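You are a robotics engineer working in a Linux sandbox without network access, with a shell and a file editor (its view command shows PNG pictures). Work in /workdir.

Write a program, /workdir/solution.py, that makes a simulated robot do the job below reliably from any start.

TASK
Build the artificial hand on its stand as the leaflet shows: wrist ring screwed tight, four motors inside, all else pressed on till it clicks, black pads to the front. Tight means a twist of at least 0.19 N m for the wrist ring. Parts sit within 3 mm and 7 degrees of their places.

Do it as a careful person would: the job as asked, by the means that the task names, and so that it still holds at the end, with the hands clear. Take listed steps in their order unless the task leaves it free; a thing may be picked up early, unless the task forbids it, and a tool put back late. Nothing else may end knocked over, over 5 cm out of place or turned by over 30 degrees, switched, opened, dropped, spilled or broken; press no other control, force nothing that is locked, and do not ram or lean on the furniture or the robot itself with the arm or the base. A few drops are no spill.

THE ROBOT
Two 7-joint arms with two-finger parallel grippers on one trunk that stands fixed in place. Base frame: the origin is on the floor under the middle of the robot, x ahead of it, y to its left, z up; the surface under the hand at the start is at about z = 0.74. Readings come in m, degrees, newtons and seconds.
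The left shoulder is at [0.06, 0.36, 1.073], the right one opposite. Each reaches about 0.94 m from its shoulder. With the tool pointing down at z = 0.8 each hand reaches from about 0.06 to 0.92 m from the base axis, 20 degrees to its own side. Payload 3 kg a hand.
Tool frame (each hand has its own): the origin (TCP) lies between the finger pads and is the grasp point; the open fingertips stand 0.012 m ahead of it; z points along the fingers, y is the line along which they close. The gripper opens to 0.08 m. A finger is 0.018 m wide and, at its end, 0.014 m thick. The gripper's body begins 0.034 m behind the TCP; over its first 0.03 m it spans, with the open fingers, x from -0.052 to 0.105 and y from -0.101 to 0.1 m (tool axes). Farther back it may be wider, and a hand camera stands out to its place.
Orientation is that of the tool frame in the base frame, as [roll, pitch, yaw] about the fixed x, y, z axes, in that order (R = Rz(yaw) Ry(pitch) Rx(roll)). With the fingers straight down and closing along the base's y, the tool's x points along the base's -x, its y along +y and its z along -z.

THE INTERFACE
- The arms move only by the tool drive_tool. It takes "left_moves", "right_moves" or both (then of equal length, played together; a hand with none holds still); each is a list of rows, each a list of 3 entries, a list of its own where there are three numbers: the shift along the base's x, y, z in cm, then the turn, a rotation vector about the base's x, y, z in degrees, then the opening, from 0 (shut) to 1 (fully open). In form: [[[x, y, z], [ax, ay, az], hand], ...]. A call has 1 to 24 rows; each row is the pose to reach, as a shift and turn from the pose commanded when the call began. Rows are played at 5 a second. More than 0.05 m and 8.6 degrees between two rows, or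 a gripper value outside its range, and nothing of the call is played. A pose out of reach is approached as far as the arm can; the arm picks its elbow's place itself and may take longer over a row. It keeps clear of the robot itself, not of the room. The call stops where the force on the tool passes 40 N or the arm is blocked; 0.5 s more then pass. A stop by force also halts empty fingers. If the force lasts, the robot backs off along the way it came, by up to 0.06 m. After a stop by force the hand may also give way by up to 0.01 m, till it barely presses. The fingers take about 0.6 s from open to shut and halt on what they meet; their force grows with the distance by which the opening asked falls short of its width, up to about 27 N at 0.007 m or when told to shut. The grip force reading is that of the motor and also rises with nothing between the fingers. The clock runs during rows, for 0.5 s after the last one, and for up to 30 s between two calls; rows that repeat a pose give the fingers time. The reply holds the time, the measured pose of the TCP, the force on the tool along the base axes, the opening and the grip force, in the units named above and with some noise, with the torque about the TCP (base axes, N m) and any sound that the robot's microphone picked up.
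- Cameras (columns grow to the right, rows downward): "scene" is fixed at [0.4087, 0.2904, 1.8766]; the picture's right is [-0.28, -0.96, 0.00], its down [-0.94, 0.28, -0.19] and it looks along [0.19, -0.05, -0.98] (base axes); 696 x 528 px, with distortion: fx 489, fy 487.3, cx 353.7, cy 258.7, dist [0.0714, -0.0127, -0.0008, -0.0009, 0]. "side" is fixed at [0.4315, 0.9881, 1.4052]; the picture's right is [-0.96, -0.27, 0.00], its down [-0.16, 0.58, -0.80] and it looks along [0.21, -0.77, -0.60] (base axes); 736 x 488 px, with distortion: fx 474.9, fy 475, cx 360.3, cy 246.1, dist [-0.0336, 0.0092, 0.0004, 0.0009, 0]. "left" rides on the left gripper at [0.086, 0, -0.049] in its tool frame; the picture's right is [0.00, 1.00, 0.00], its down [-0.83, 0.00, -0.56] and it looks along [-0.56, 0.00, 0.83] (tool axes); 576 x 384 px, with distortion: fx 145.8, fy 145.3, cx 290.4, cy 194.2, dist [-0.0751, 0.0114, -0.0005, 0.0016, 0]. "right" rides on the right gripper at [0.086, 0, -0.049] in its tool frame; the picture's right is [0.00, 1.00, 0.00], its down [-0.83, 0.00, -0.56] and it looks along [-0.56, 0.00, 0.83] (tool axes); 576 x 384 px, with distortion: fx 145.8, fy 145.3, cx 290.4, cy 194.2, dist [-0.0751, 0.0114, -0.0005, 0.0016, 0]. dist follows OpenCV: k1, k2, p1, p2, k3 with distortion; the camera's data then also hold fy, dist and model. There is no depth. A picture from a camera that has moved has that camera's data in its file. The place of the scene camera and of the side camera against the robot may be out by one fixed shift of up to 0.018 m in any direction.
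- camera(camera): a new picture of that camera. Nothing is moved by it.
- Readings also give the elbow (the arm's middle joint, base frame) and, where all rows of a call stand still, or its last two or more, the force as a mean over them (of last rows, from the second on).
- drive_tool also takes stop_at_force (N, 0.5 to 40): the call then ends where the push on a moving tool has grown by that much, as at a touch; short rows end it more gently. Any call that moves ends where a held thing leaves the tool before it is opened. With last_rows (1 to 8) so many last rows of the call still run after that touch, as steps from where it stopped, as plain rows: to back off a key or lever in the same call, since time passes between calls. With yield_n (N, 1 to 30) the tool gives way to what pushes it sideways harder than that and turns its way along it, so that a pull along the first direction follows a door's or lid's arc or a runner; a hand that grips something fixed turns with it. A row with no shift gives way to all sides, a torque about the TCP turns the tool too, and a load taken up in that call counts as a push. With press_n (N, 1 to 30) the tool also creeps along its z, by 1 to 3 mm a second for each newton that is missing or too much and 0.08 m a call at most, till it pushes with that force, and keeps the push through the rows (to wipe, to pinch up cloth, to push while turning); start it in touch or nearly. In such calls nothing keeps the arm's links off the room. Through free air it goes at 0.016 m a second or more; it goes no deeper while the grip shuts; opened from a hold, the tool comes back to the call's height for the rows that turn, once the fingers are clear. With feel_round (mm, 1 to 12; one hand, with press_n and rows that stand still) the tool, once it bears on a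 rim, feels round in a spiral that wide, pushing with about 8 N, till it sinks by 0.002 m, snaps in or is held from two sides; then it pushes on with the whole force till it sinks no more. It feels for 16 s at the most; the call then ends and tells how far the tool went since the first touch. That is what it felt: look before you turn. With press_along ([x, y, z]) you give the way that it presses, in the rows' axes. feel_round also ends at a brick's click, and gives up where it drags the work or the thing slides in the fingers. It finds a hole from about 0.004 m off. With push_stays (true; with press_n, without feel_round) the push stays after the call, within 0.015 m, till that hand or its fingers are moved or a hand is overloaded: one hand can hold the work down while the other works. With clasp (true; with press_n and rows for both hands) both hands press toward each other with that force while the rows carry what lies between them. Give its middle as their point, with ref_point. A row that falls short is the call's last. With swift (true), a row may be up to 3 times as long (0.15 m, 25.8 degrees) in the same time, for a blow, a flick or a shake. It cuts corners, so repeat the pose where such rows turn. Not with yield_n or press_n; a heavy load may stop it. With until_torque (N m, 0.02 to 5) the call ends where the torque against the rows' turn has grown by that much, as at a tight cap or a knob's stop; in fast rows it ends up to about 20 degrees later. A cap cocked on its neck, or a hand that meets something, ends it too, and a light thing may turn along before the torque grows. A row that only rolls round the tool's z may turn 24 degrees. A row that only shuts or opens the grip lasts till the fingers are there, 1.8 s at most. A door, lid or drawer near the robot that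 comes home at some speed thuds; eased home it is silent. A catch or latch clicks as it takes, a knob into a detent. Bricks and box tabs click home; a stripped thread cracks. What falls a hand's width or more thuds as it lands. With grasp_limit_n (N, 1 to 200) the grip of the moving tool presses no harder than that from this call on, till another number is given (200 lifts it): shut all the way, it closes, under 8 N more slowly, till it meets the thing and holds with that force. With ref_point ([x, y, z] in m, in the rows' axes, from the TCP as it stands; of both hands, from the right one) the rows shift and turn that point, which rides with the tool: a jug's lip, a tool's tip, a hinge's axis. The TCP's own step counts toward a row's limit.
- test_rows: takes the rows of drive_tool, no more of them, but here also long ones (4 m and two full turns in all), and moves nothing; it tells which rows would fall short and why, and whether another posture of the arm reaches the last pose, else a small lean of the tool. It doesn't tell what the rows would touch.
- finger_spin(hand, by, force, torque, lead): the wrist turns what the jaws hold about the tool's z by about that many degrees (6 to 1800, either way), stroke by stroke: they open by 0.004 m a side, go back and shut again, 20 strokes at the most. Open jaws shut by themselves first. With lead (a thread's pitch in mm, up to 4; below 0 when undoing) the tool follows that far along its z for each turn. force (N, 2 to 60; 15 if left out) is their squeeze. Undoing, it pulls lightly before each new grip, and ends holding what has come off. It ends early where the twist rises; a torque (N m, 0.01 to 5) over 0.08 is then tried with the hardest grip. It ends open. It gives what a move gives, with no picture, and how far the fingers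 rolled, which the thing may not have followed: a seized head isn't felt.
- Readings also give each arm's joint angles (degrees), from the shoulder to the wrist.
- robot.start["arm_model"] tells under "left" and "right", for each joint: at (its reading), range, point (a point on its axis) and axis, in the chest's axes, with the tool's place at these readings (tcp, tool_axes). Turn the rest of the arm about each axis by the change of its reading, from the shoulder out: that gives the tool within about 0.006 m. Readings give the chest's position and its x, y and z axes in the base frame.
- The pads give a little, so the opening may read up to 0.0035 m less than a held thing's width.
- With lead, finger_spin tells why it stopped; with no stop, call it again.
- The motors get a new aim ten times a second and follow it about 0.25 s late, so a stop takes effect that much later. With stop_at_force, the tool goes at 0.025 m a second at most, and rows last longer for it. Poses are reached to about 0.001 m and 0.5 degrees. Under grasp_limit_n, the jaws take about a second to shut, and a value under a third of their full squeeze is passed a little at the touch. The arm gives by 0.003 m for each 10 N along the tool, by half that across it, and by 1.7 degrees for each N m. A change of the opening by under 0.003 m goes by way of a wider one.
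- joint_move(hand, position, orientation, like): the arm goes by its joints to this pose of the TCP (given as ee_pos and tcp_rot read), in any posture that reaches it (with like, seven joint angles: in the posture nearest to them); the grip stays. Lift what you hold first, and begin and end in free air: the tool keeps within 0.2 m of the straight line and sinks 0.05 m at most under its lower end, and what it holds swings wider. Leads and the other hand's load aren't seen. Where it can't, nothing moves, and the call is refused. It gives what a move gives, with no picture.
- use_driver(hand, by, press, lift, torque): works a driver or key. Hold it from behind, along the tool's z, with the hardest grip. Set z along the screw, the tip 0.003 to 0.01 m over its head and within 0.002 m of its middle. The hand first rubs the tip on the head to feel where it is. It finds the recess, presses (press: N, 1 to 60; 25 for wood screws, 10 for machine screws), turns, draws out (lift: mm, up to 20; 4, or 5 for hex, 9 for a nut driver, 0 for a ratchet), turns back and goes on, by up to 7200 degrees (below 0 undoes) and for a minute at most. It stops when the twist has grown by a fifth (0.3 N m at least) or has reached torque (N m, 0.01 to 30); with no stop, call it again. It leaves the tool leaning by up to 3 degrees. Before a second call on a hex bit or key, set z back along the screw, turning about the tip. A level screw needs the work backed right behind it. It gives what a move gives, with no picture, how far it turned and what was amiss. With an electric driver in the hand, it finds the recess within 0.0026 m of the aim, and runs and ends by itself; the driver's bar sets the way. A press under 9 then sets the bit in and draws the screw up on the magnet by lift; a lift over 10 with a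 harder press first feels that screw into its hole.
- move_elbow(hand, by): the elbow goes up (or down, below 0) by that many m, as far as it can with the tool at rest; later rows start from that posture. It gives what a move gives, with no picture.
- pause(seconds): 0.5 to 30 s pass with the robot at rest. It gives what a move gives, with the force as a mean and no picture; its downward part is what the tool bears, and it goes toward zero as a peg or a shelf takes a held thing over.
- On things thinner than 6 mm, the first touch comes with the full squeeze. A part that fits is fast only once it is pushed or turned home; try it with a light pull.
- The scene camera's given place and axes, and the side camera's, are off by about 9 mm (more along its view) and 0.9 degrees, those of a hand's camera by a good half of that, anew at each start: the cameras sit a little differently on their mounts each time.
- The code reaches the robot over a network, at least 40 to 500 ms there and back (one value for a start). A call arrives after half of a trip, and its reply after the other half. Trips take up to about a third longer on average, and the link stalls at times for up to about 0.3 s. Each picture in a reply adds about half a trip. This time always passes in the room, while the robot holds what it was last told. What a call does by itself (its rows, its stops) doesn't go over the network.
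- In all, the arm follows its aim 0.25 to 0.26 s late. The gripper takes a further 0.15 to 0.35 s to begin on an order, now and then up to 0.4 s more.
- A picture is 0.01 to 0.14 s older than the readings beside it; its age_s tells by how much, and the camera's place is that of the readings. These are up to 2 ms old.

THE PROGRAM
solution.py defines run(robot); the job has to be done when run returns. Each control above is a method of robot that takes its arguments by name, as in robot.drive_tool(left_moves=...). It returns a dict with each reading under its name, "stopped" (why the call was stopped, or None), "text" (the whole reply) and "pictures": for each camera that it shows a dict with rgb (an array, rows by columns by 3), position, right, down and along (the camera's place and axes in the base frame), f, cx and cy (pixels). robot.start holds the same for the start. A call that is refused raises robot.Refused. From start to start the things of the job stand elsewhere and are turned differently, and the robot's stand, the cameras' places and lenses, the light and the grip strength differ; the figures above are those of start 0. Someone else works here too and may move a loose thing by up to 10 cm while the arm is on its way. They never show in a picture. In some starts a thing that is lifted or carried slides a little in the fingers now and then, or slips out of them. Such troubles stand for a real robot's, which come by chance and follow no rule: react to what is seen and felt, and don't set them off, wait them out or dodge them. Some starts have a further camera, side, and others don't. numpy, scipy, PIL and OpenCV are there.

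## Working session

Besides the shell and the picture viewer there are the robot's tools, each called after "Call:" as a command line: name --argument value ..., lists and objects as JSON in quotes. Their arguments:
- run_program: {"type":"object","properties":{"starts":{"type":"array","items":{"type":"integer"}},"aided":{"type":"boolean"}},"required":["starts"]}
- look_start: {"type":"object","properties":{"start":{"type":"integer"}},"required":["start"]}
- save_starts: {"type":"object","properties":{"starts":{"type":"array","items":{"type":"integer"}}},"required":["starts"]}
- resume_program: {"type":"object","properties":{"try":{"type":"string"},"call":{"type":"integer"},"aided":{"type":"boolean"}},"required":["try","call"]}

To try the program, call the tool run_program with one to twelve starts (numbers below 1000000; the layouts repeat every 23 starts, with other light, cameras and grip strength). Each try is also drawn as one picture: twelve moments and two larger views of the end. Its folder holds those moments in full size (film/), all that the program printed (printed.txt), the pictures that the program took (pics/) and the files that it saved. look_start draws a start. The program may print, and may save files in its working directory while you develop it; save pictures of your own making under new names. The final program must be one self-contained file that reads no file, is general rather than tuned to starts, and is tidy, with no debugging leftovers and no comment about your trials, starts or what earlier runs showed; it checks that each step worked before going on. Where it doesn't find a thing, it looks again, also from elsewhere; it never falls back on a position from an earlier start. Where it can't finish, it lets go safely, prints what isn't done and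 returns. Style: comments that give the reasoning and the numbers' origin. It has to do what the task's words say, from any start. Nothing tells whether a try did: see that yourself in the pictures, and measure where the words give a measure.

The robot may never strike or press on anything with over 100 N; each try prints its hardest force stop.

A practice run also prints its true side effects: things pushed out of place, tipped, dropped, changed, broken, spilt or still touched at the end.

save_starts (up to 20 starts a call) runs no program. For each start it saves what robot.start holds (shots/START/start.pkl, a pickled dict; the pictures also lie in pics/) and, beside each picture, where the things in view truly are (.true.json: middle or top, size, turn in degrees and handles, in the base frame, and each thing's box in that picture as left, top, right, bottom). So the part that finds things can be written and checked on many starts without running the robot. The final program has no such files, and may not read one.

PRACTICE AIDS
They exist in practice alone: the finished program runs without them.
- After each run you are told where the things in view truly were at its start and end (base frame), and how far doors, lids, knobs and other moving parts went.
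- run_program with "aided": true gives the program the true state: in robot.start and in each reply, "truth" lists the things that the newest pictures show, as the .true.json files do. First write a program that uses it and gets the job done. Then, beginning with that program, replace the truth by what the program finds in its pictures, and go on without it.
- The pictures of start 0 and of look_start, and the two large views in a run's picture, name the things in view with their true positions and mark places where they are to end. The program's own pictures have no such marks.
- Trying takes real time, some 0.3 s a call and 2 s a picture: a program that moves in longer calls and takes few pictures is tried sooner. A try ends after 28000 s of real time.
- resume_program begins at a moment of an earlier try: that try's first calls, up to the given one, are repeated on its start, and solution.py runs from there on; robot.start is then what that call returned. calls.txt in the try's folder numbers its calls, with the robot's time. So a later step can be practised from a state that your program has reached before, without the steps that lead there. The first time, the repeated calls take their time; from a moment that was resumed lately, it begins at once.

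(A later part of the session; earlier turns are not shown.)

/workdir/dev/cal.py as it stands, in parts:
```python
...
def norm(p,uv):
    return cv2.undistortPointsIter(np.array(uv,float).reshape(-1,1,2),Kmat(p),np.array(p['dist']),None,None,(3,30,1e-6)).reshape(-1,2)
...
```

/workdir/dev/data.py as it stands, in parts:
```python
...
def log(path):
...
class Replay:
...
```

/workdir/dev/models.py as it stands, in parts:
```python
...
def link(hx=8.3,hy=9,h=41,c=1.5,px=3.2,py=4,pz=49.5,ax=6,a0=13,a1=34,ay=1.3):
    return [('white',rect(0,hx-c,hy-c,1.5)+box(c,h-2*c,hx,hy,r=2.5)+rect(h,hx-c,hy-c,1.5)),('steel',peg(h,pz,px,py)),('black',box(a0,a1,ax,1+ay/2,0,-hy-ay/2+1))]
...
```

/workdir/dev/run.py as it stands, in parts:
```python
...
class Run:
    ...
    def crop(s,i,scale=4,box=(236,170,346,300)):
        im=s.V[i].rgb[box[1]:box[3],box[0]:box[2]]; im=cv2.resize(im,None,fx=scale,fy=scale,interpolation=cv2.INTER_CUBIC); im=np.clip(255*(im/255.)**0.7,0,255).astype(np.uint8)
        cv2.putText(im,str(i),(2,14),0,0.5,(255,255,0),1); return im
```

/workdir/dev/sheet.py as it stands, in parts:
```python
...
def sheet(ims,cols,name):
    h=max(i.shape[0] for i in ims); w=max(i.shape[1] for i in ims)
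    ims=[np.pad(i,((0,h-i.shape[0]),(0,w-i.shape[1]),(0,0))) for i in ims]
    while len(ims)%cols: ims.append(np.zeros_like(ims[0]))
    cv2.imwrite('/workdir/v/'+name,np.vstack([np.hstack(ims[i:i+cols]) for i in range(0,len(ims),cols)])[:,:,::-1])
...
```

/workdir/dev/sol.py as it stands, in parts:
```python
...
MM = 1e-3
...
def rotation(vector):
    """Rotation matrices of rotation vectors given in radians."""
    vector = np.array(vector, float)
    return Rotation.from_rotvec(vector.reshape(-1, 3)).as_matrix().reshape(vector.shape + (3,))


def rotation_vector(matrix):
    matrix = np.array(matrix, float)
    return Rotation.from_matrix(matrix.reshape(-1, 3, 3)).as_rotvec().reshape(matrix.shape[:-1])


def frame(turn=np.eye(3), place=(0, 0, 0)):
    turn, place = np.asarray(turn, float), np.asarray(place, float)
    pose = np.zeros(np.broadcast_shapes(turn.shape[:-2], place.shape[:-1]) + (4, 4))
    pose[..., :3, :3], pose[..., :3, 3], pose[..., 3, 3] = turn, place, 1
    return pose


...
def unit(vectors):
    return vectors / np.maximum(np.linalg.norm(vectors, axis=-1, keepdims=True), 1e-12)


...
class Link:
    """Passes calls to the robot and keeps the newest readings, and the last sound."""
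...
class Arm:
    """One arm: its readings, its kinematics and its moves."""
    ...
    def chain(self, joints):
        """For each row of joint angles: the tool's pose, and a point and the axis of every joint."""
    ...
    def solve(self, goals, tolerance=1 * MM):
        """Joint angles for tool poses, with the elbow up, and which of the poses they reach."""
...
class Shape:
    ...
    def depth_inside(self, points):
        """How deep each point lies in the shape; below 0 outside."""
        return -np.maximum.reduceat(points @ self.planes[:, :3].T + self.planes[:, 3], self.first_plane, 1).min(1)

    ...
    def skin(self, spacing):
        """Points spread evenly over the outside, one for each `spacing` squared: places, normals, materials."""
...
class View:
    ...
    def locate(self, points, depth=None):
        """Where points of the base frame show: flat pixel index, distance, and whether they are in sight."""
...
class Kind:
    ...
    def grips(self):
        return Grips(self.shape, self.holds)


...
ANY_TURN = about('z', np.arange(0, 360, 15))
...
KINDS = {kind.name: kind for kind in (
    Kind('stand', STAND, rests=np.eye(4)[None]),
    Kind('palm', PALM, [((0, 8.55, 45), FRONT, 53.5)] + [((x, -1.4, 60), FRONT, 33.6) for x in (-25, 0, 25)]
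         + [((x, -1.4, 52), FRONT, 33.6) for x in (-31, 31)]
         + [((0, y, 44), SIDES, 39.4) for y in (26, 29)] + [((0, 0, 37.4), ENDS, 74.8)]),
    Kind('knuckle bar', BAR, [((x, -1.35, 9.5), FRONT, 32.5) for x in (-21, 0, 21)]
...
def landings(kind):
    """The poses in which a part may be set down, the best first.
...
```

```bash
cd /workdir/dev; cat build.py replay.py ed.py; cat > t.py <<'E'
from data import *
for k in KINDS.values():
    if not k.holds: continue
    print(k.name,len(k.grips.costs),[(np.round(-r[2,:3],2).tolist(),round(float(t),1),int(np.isfinite(c).sum())) for r,t,c in landings(k) if t>=1 or t==0])
E
OMP_NUM_THREADS=1 python t.py
```

```text
import glob,sys
parts=sorted(glob.glob('/workdir/src/[0-9]*.py'))
src='\n\n'.join(open(p).read() for p in parts)
open('/workdir/dev/sol.py','w').write(src)
if len(sys.argv)>1:
    if sys.argv[1]!='final': src+='\n\n'+open('/workdir/dev/rec.py').read()+'\n\n'+(open(sys.argv[1]).read() if sys.argv[1]!='rec' else '')+'\nrun=recorded(run)\n'
    open('/workdir/solution.py','w').write(src)
"runs the program that made a try against the try's logged replies"
import sys,os,glob,types,pickle,numpy as np
sys.path.insert(0,'/workdir/dev')
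from data import log
class End(BaseException): pass
class Tape:
    class Refused(Exception): pass
    def __init__(s,L,stop=None): s.L=L; s.start=L[0][2]; s.n=0; s.stop=stop or len(L)-1
    def __getattr__(s,name):
        def call(**k):
            if s.n>=s.stop: raise End
            s.n+=1; n,kk,r=s.L[s.n]
            if n!=name: print('DIVERGED',s.n,n,name); raise End
            return r
        return call
def load(tag,own=True):
    path=sorted(glob.glob(f'/workdir/runs/{tag}*'))[0]
    src=open(path+'/solution.py' if own else '/workdir/dev/sol.py').read().split('import pickle, time as _time')[0]
    m=types.ModuleType('m'); exec(compile(src,'m','exec'),m.__dict__); return m,log(path)
def play(m,L,stop=None):
    T=m.tape=Tape(L,stop); job=m.job=m.Job(T)
    try: job.run()
    except End: pass
    except m.Trouble as t: print('trouble',t)
    return job
def sub(f,a,b):
    f='/workdir/src/'+[x for x in __import__('os').listdir('/workdir/src') if x.startswith(str(f))][0]
    s=open(f).read(); assert s.count(a)==1,(f,a,s.count(a)); open(f,'w').write(s.replace(a,b))
palm 1299 [([-0.0, -0.0, -1.0], 0.0, 685), ([-0.0, -1.0, -0.0], 1.0, 272), ([-0.0, 0.84, -0.54], 1.0, 20), ([-0.88, -0.0, -0.48], 1.0, 269), ([0.85, -0.0, 0.53], 1.4, 161), ([-0.0, 1.0, -0.0], 2.0, 127), ([-0.0, -0.0, 1.0], 2.0, 134), ([-0.0, 0.65, 0.76], 3.0, 6)]
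knuckle bar 1035 [([-0.0, -0.0, -1.0], 0.0, 245), ([-0.0, 1.0, -0.0], 1.0, 25), ([-0.0, -0.85, 0.53], 9.0, 0), ([-0.0, 0.9, 0.43], 9.0, 0)]
wrist ring 456 [([-0.0, -0.0, -1.0], 0.0, 72), ([-0.0, -1.0, -0.0], 1.0, 122)]
battery 2090 [([-0.0, -0.0, -1.0], 0.0, 760), ([-0.0, 1.0, -0.0], 1.0, 106), ([-0.0, -1.0, -0.0], 1.0, 106), ([1.0, -0.0, -0.0], 1.0, 95), ([-1.0, -0.0, -0.0], 1.0, 95), ([-0.0, -0.0, 1.0], 2.0, 310)]
thumb link 1114 [([-0.0, -0.0, -1.0], 0.0, 358), ([0.94, -0.0, -0.34], 1.0, 129), ([-0.0, 1.0, -0.0], 1.4, 31), ([-0.0, -1.0, -0.0], 1.4, 38), ([-0.88, -0.0, 0.47], 1.8, 106)]
thumb tip 912 [([-0.0, -0.0, -1.0], 0.0, 278), ([1.0, -0.0, -0.0], 1.0, 56), ([-1.0, -0.0, -0.0], 1.0, 56), ([-0.0, -0.99, -0.12], 1.0, 73), ([-0.0, 0.99, 0.1], 1.0, 51)]
motor 856 [([-0.0, -0.0, -1.0], 0.0, 200), ([-0.0, -1.0, -0.0], 1.4, 41), ([-0.0, -0.0, 1.0], 2.4, 146)]
finger link 912 [([-0.0, -0.0, -1.0], 0.0, 308), ([1.0, -0.0, -0.0], 1.0, 48), ([-1.0, -0.0, -0.0], 1.0, 48), ([-0.0, 1.0, -0.0], 1.0, 48), ([-0.0, -1.0, -0.0], 1.0, 58)]
fingertip 912 [([-0.0, -0.0, -1.0], 0.0, 296), ([1.0, -0.0, -0.0], 1.0, 46), ([-1.0, -0.0, -0.0], 1.0, 46), ([-0.0, -0.99, -0.15], 1.0, 58), ([-0.0, 1.0, 0.08], 1.0, 51)]
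```

```bash
cd /workdir/dev; cat > t.py <<'E'
from run import *
R=Run('028_start39')
ims=[]
for i in sorted(R.V):
    if 393<i<420:
        v=R.V[i]; idx,span,seen=v.locate(np.array([[0.652,0.018,0.756]]))
        y,x=divmod(int(idx[0]),576); print(i,span,seen)
        if seen[0]:
            x=int(np.clip(x,55,576-55)); y=int(np.clip(y,45,384-45)); ims.append(R.crop(i,4,(x-55,y-45,x+55,y+45)))
sheet(ims,4,'a.png')
E
OMP_NUM_THREADS=1 python t.py
```

```text
395 [0.25] [ True]
397 [0.2339] [False]
399 [0.1827] [ True]
401 [0.1484] [ True]
404 [0.3489] [ True]
406 [0.2064] [ True]
408 [0.2061] [ True]
411 [0.2659] [False]
413 [0.1015] [ True]
416 [0.1201] [ True]
419 [0.1067] [ True]
```

View /workdir/v/a.png

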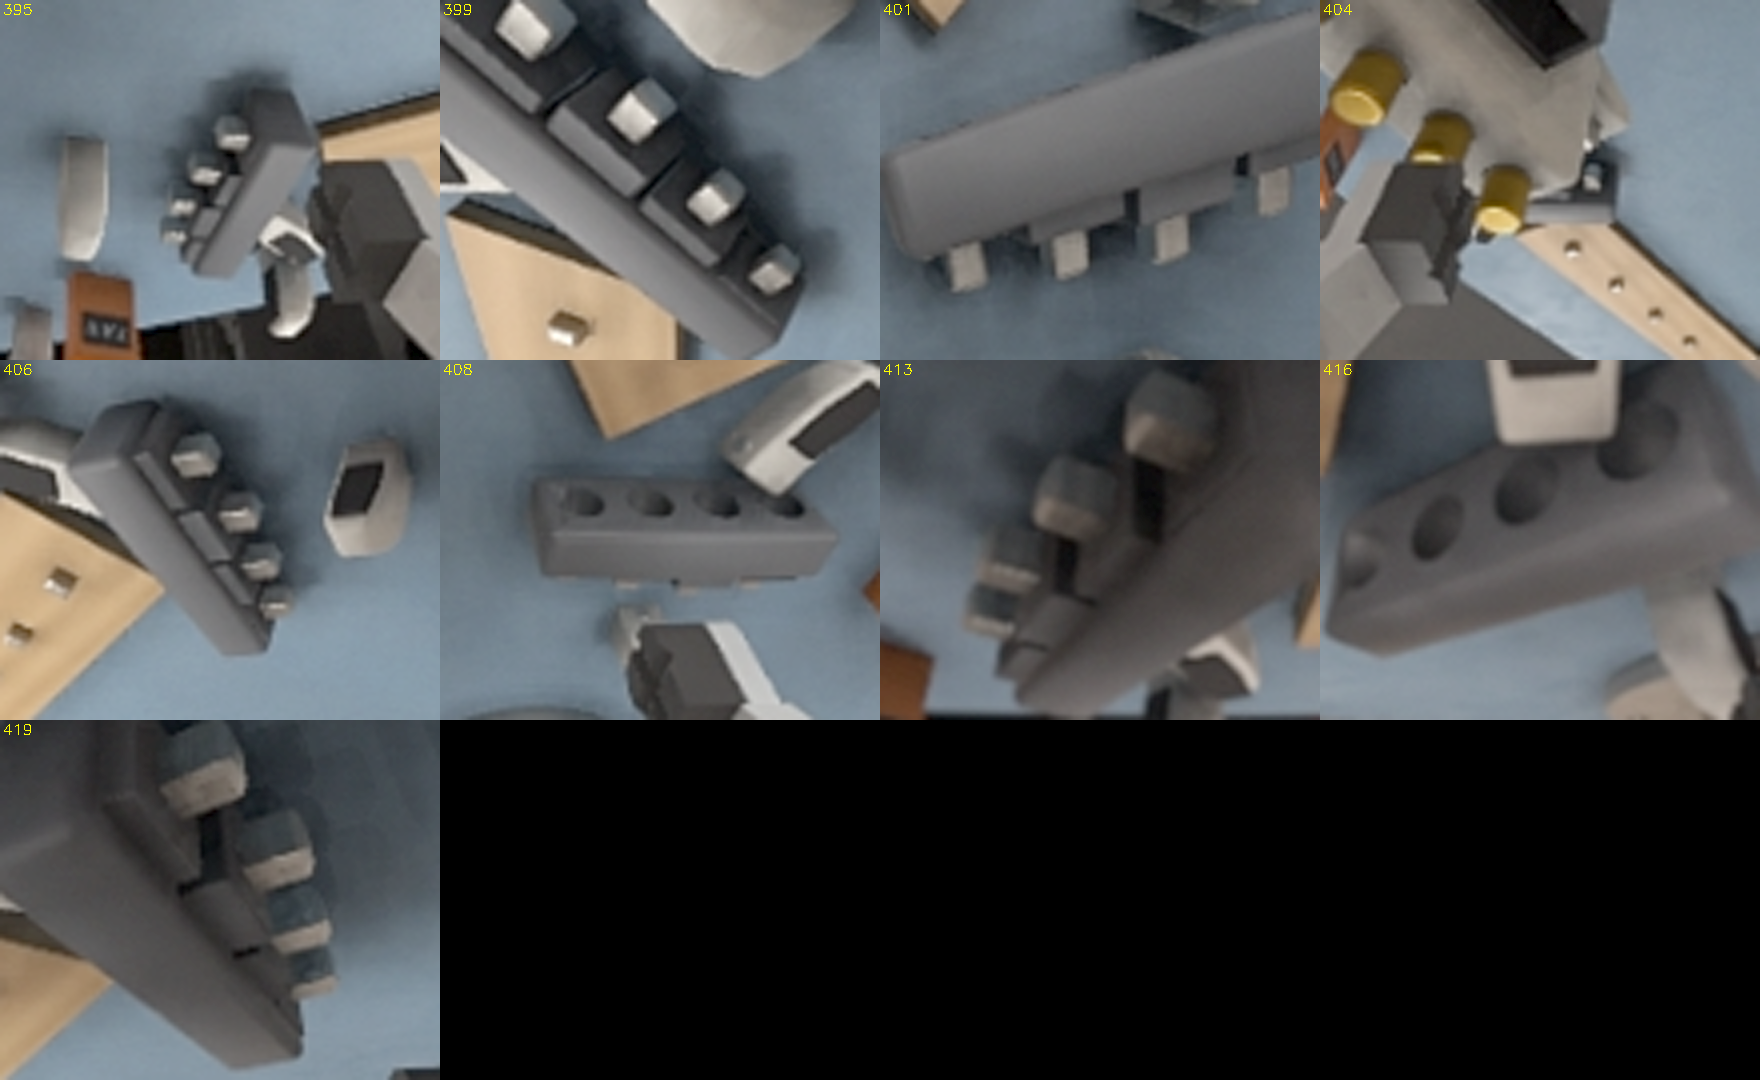

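```bash
cd /workdir/dev; cat > t.py <<'E'
from data import *
for k in KINDS.values():
    if not k.holds or k.twins is ANY_TURN: continue
    shape=k.shape
    # volume centre
    g=np.stack(np.meshgrid(*[np.arange(a,b,1e-3) for a,b in zip(shape.corners.min(0),shape.corners.max(0))]),-1).reshape(-1,3)[::3]
    vc=g[shape.depth_inside(g)>0].mean(0)
    centre=shape.skin(3*MM)[0].mean(0)
    print(k.name,'skin',centre*1e3,'vol',vc*1e3)
    for c in (centre,vc):
      faces=ConvexHull(shape.corners).equations; heights=-(faces[:,:3]@c+faces[:,3]); downs=[]; out=[]
      for face,height in sorted(zip(faces,heights),key=lambda p:p[1]):
        st=0
        for a in range(2,30,2):
            tilts=rotation(np.radians(a)*unit(np.cross(face[:3],np.array(list(itertools.product((-1.1,0,1),repeat=3))))))
            if ((shape.corners-c)@(tilts@face[:3]).T).max(0).min()>height-1e-5: st=a
            else: break
        if st and max([face[:3]@d for d in downs]+[-1])<np.cos(np.radians(5)):
            downs.append(face[:3]); out.append((face[:3].round(2).tolist(),st,'%.0f'%np.degrees(np.arccos((-k.rests[:,2,:3]@face[:3]).max().clip(-1,1)))))
      print('   ',out)
E
OMP_NUM_THREADS=1 python t.py
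```

```text
palm skin [ 5.4159  2.1504 39.4076] vol [ 3.0366  1.3399 39.6961]
    [([-0.0, -1.0, -0.0], 28, '0'), ([-0.0, 0.84, -0.54], 28, '0'), ([-0.0, 1.0, 0.0], 20, '0'), ([-0.0, 0.65, 0.76], 28, '0'), ([0.0, 0.0, 1.0], 28, '0'), ([0.49, 0.87, 0.0], 12, '29'), ([0.0, 0.0, -1.0], 28, '0'), ([-0.64, 0.67, -0.39], 2, '40'), ([-0.68, 0.73, 0.0], 10, '43'), ([0.49, -0.0, -0.87], 6, '30'), ([0.5, 0.21, -0.84], 4, '33'), ([-0.88, 0.0, -0.48], 26, '0'), ([-0.82, -0.34, -0.46], 2, '20'), ([-1.0, 0.0, -0.02], 10, '27'), ([0.85, 0.0, 0.53], 18, '0')]
    [([-0.0, -1.0, -0.0], 28, '0'), ([-0.0, 0.84, -0.54], 28, '0'), ([-0.0, 0.65, 0.76], 28, '0'), ([-0.0, 1.0, 0.0], 22, '0'), ([0.0, 0.0, 1.0], 28, '0'), ([0.49, 0.87, 0.0], 6, '29'), ([0.0, 0.0, -1.0], 28, '0'), ([-0.64, 0.67, -0.39], 8, '40'), ([-0.68, 0.73, -0.0], 18, '43'), ([-0.88, 0.0, -0.48], 28, '0'), ([-0.82, -0.34, -0.46], 2, '20'), ([0.49, -0.0, -0.87], 2, '30'), ([0.5, 0.21, -0.84], 4, '33'), ([-1.0, 0.0, -0.02], 12, '27'), ([0.85, 0.0, 0.53], 14, '0')]
knuckle bar skin [ 1.3715 -0.8877 13.3989] vol [ 1.096  -0.572  11.5296]
    [([-0.0, -0.0, -1.0], 28, '0'), ([0.0, -0.85, 0.53], 28, '0'), ([-0.0, 0.9, 0.43], 28, '0'), ([0.0, 1.0, -0.0], 22, '0'), ([-0.0, -1.0, 0.0], 10, '32'), ([-0.14, 0.0, 0.99], 14, '58'), ([1.0, -0.0, -0.0], 8, '90'), ([-1.0, -0.0, -0.0], 8, '90')]
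    [([-0.0, -0.0, -1.0], 28, '0'), ([0.0, 1.0, -0.0], 28, '0'), ([-0.0, 0.9, 0.43], 14, '0'), ([0.0, -0.85, 0.53], 28, '0'), ([-0.0, -1.0, 0.0], 22, '32'), ([-0.14, 0.0, 0.99], 14, '58'), ([1.0, -0.0, -0.0], 12, '90'), ([-1.0, -0.0, -0.0], 12, '90')]
battery skin [ 0.1961  0.0219 22.5136] vol [ 0.   0.1 22.5]
    [([0.0, 1.0, 0.0], 28, '0'), ([0.0, -1.0, 0.0], 28, '0'), ([1.0, -0.0, 0.0], 28, '0'), ([-1.0, 0.0, 0.0], 28, '0'), ([-0.0, -0.0, 1.0], 28, '0'), ([-0.0, -0.0, -1.0], 28, '0')]
    [([0.0, 1.0, 0.0], 28, '0'), ([0.0, -1.0, 0.0], 28, '0'), ([1.0, -0.0, 0.0], 28, '0'), ([-1.0, 0.0, 0.0], 28, '0'), ([-0.0, -0.0, 1.0], 28, '0'), ([-0.0, -0.0, -1.0], 28, '0')]
thumb link skin [ 4.9405 -0.2737 18.8623] vol [ 4.5038 -0.08   18.17  ]
    [([-0.88, 0.0, 0.47], 28, '0'), ([0.0, 1.0, 0.0], 28, '0'), ([0.94, 0.0, -0.34], 28, '0'), ([-0.0, -1.0, -0.0], 28, '0'), ([-0.46, -0.85, 0.27], 2, '32'), ([-0.6, -0.73, 0.32], 4, '43'), ([0.59, -0.78, -0.21], 6, '39'), ([0.0, 0.0, -1.0], 22, '0')]
    [([-0.88, 0.0, 0.47], 28, '0'), ([0.0, 1.0, 0.0], 28, '0'), ([0.94, 0.0, -0.34], 28, '0'), ([-0.0, -1.0, -0.0], 28, '0'), ([-0.6, -0.73, 0.32], 2, '43'), ([-0.46, -0.85, 0.27], 4, '32'), ([0.59, -0.78, -0.21], 6, '39'), ([0.0, 0.0, -1.0], 26, '0')]
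thumb tip skin [ 0.0445 -2.0863 16.7849] vol [ 0.0055 -1.9661 18.5991]
    [([1.0, -0.0, -0.0], 28, '0'), ([-1.0, 0.0, -0.0], 28, '0'), ([0.0, -0.99, -0.12], 28, '0'), ([-0.0, 0.99, 0.1], 28, '0'), ([-0.0, 0.4, 0.92], 6, '61'), ([-0.0, -0.0, -1.0], 28, '0'), ([0.0, -0.51, 0.86], 4, '66')]
    [([1.0, -0.0, -0.0], 28, '0'), ([-1.0, 0.0, -0.0], 28, '0'), ([0.0, -0.99, -0.12], 28, '0'), ([-0.0, 0.99, 0.1], 28, '0'), ([-0.0, 0.4, 0.92], 12, '61'), ([-0.0, -0.0, -1.0], 28, '0'), ([0.0, -0.51, 0.86], 6, '66')]
finger link skin [ 0.1126 -0.3618 21.8535] vol [-0.0101 -0.2541 20.992 ]
    [([1.0, 0.0, 0.0], 28, '0'), ([-1.0, 0.0, 0.0], 28, '0'), ([-0.0, 1.0, 0.0], 28, '0'), ([0.0, -1.0, 0.0], 28, '0'), ([0.72, -0.7, -0.0], 2, '44'), ([-0.72, -0.7, -0.0], 2, '44'), ([0.0, 0.0, -1.0], 28, '0'), ([0.0, 0.0, 1.0], 8, '90')]
    [([-1.0, 0.0, 0.0], 28, '0'), ([1.0, 0.0, 0.0], 28, '0'), ([-0.0, 1.0, 0.0], 28, '0'), ([0.0, -1.0, 0.0], 28, '0'), ([-0.72, -0.7, -0.0], 2, '44'), ([0.72, -0.7, -0.0], 2, '44'), ([0.0, 0.0, -1.0], 28, '0'), ([0.0, 0.0, 1.0], 10, '90')]
fingertip skin [ 0.066  -2.4535 19.9758] vol [ 0.1713 -2.0052 20.6451]
    [([1.0, -0.0, -0.0], 28, '0'), ([-1.0, 0.0, 0.0], 28, '0'), ([-0.0, -0.99, -0.15], 28, '0'), ([-0.0, 1.0, 0.08], 28, '0'), ([0.75, -0.66, -0.06], 2, '42'), ([-0.75, -0.66, -0.06], 2, '42'), ([-0.0, -0.0, -1.0], 28, '0')]
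    [([1.0, -0.0, -0.0], 28, '0'), ([-1.0, 0.0, 0.0], 28, '0'), ([-0.0, -0.99, -0.15], 28, '0'), ([-0.0, 1.0, 0.08], 28, '0'), ([-0.0, -0.0, -1.0], 28, '0')]
```

```bash
cd /workdir/dev; cat > cont.py <<'E'
"continuous IK, as a stand-in for the arm's controller"
from data import *
def track(a,q,poses,pull=0.0):
    out=[];errs=[]
    for P in poses:
        for _ in range(6):
            pose,points,axes=a.chain(q[None])
            e=np.r_[(P-pose[0])[:3,3],0.3*rotation_vector(P[:3,:3]@pose[0,:3,:3].T)]
            if np.linalg.norm(e)<3e-4: break
            J=np.concatenate([np.cross(axes[0],pose[0,:3,3]-points[0]),0.3*axes[0]],1).T
            free=np.ones(7)
            for _ in range(3):
                Jf=J*free; dq=Jf.T@np.linalg.solve(Jf@Jf.T+1e-4*np.eye(6),e)
                hit=((q+dq<a.limits[:,0])|(q+dq>a.limits[:,1]))&(free>0)
                if not hit.any(): break
                free[hit]=0
            q=np.clip(q+dq/max(1,np.abs(dq).max()/0.3),*a.limits.T)
        out.append(q); errs.append(np.linalg.norm(e))
    return np.array(out),np.array(errs)
if __name__=='__main__':
    np.set_printoptions(precision=0)
    L=log(glob.glob('/workdir/runs/'+sys.argv[1]+'*')[0]); link=Link(Replay(L)); arms={h:Arm(link,h) for h in('left','right')}; D=[]
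    for i,(n,k,r) in enumerate(L):
        if n=='drive_tool' and not r['stopped']:
            h='left' if 'left_moves' in k else 'right'; a=arms[h]; T=a.pose; rows=k[h+'_moves']
            P=np.array([frame(rotation(np.radians(x[1]))@T[:3,:3],T[:3,3]+np.array(x[0])/100) for x in rows])
            q,e=track(a,a.joints,P); d=np.degrees(q[-1])-r[h+'_joint angles']; D.append(d)
            if np.abs(d).max()>12: print(i,h,np.degrees(a.joints),'real',np.array(r[h+'_joint angles']),'sim',np.degrees(q[-1]))
        if 'left_ee_pos' in r: link.readings=r
    print(np.abs(D).mean(0))
E
OMP_NUM_THREADS=1 python cont.py 028_start26
```

```text
350 left [ -10.   27.   27.  130. -151.   26.  -32.] real [ -40.   80.   46.   72. -142.  -24. -115.] sim [ -43.   83.   53.   69. -163.  -23.  -99.]
357 left [ -41.   75.   45.   74. -140.  -24. -114.] real [ -57.   31.   45.  114. -163.  -32.   11.] sim [ -52.   26.   39.  116. -162.  -33.   29.]
358 left [ -57.   31.   45.  114. -163.  -32.   11.] real [ -57.   30.   45.  115. -163.  -32.   11.] sim [  -3.   13.  -35.  120. -163.  -33.   90.]
359 left [ -57.   30.   45.  115. -163.  -32.   11.] real [ -57.   30.   45.  115. -162.  -33.   11.] sim [  -2.   13.  -36.  120. -163.  -33.   90.]
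360 left [ -57.   30.   45.  115. -162.  -33.   11.] real [ -58.   29.   45.  115. -162.  -33.   12.] sim [  -2.   13.  -36.  121. -162.  -33.   90.]
361 left [ -58.   29.   45.  115. -162.  -33.   12.] real [ -58.   28.   46.  115. -163.  -33.   14.] sim [  -3.   13.  -35.  120. -163.  -33.   91.]
362 left [ -58.   29.   46.  115. -163.  -33.   14.] real [ -59.   28.   47.  116. -162.  -33.   14.] sim [  -4.   12.  -34.  121. -163.  -33.   88.]
363 left [ -59.   28.   47.  116. -162.  -33.   14.] real [ -58.   27.   46.  116. -162.  -33.   16.] sim [  -3.   13.  -36.  121. -162.  -33.   88.]
364 left [ -58.   27.   46.  116. -162.  -33.   16.] real [ -58.   27.   45.  116. -162.  -33.   17.] sim [  -1.   13.  -37.  121. -162.  -33.   88.]
365 left [ -58.   27.   45.  116. -162.  -33.   17.] real [ -58.   27.   47.  116. -163.  -33.   20.] sim [  -0.   13.  -38.  121. -162.  -33.   88.]
366 left [ -58.   27.   47.  116. -163.  -33.   20.] real [ -58.   26.   46.  116. -163.  -33.   21.] sim [  -4.   13.  -34.  120. -163.  -33.   91.]
367 left [ -58.   26.   46.  116. -163.  -33.   21.] real [ -58.   26.   46.  116. -163.  -33.   22.] sim [  -2.   13.  -35.  120. -163.  -33.   91.]
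368 left [ -58.   26.   46.  116. -163.  -33.   22.] real [ -58.   25.   46.  116. -162.  -33.   22.] sim [  -3.   13.  -36.  121. -163.  -33.   88.]
369 left [ -58.   25.   46.  116. -162.  -33.   22.] real [ -57.   25.   45.  116. -162.  -33.   24.] sim [  -2.   13.  -37.  121. -162.  -33.   88.]
[3. 1. 4. 1. 0. 0. 4.]
```

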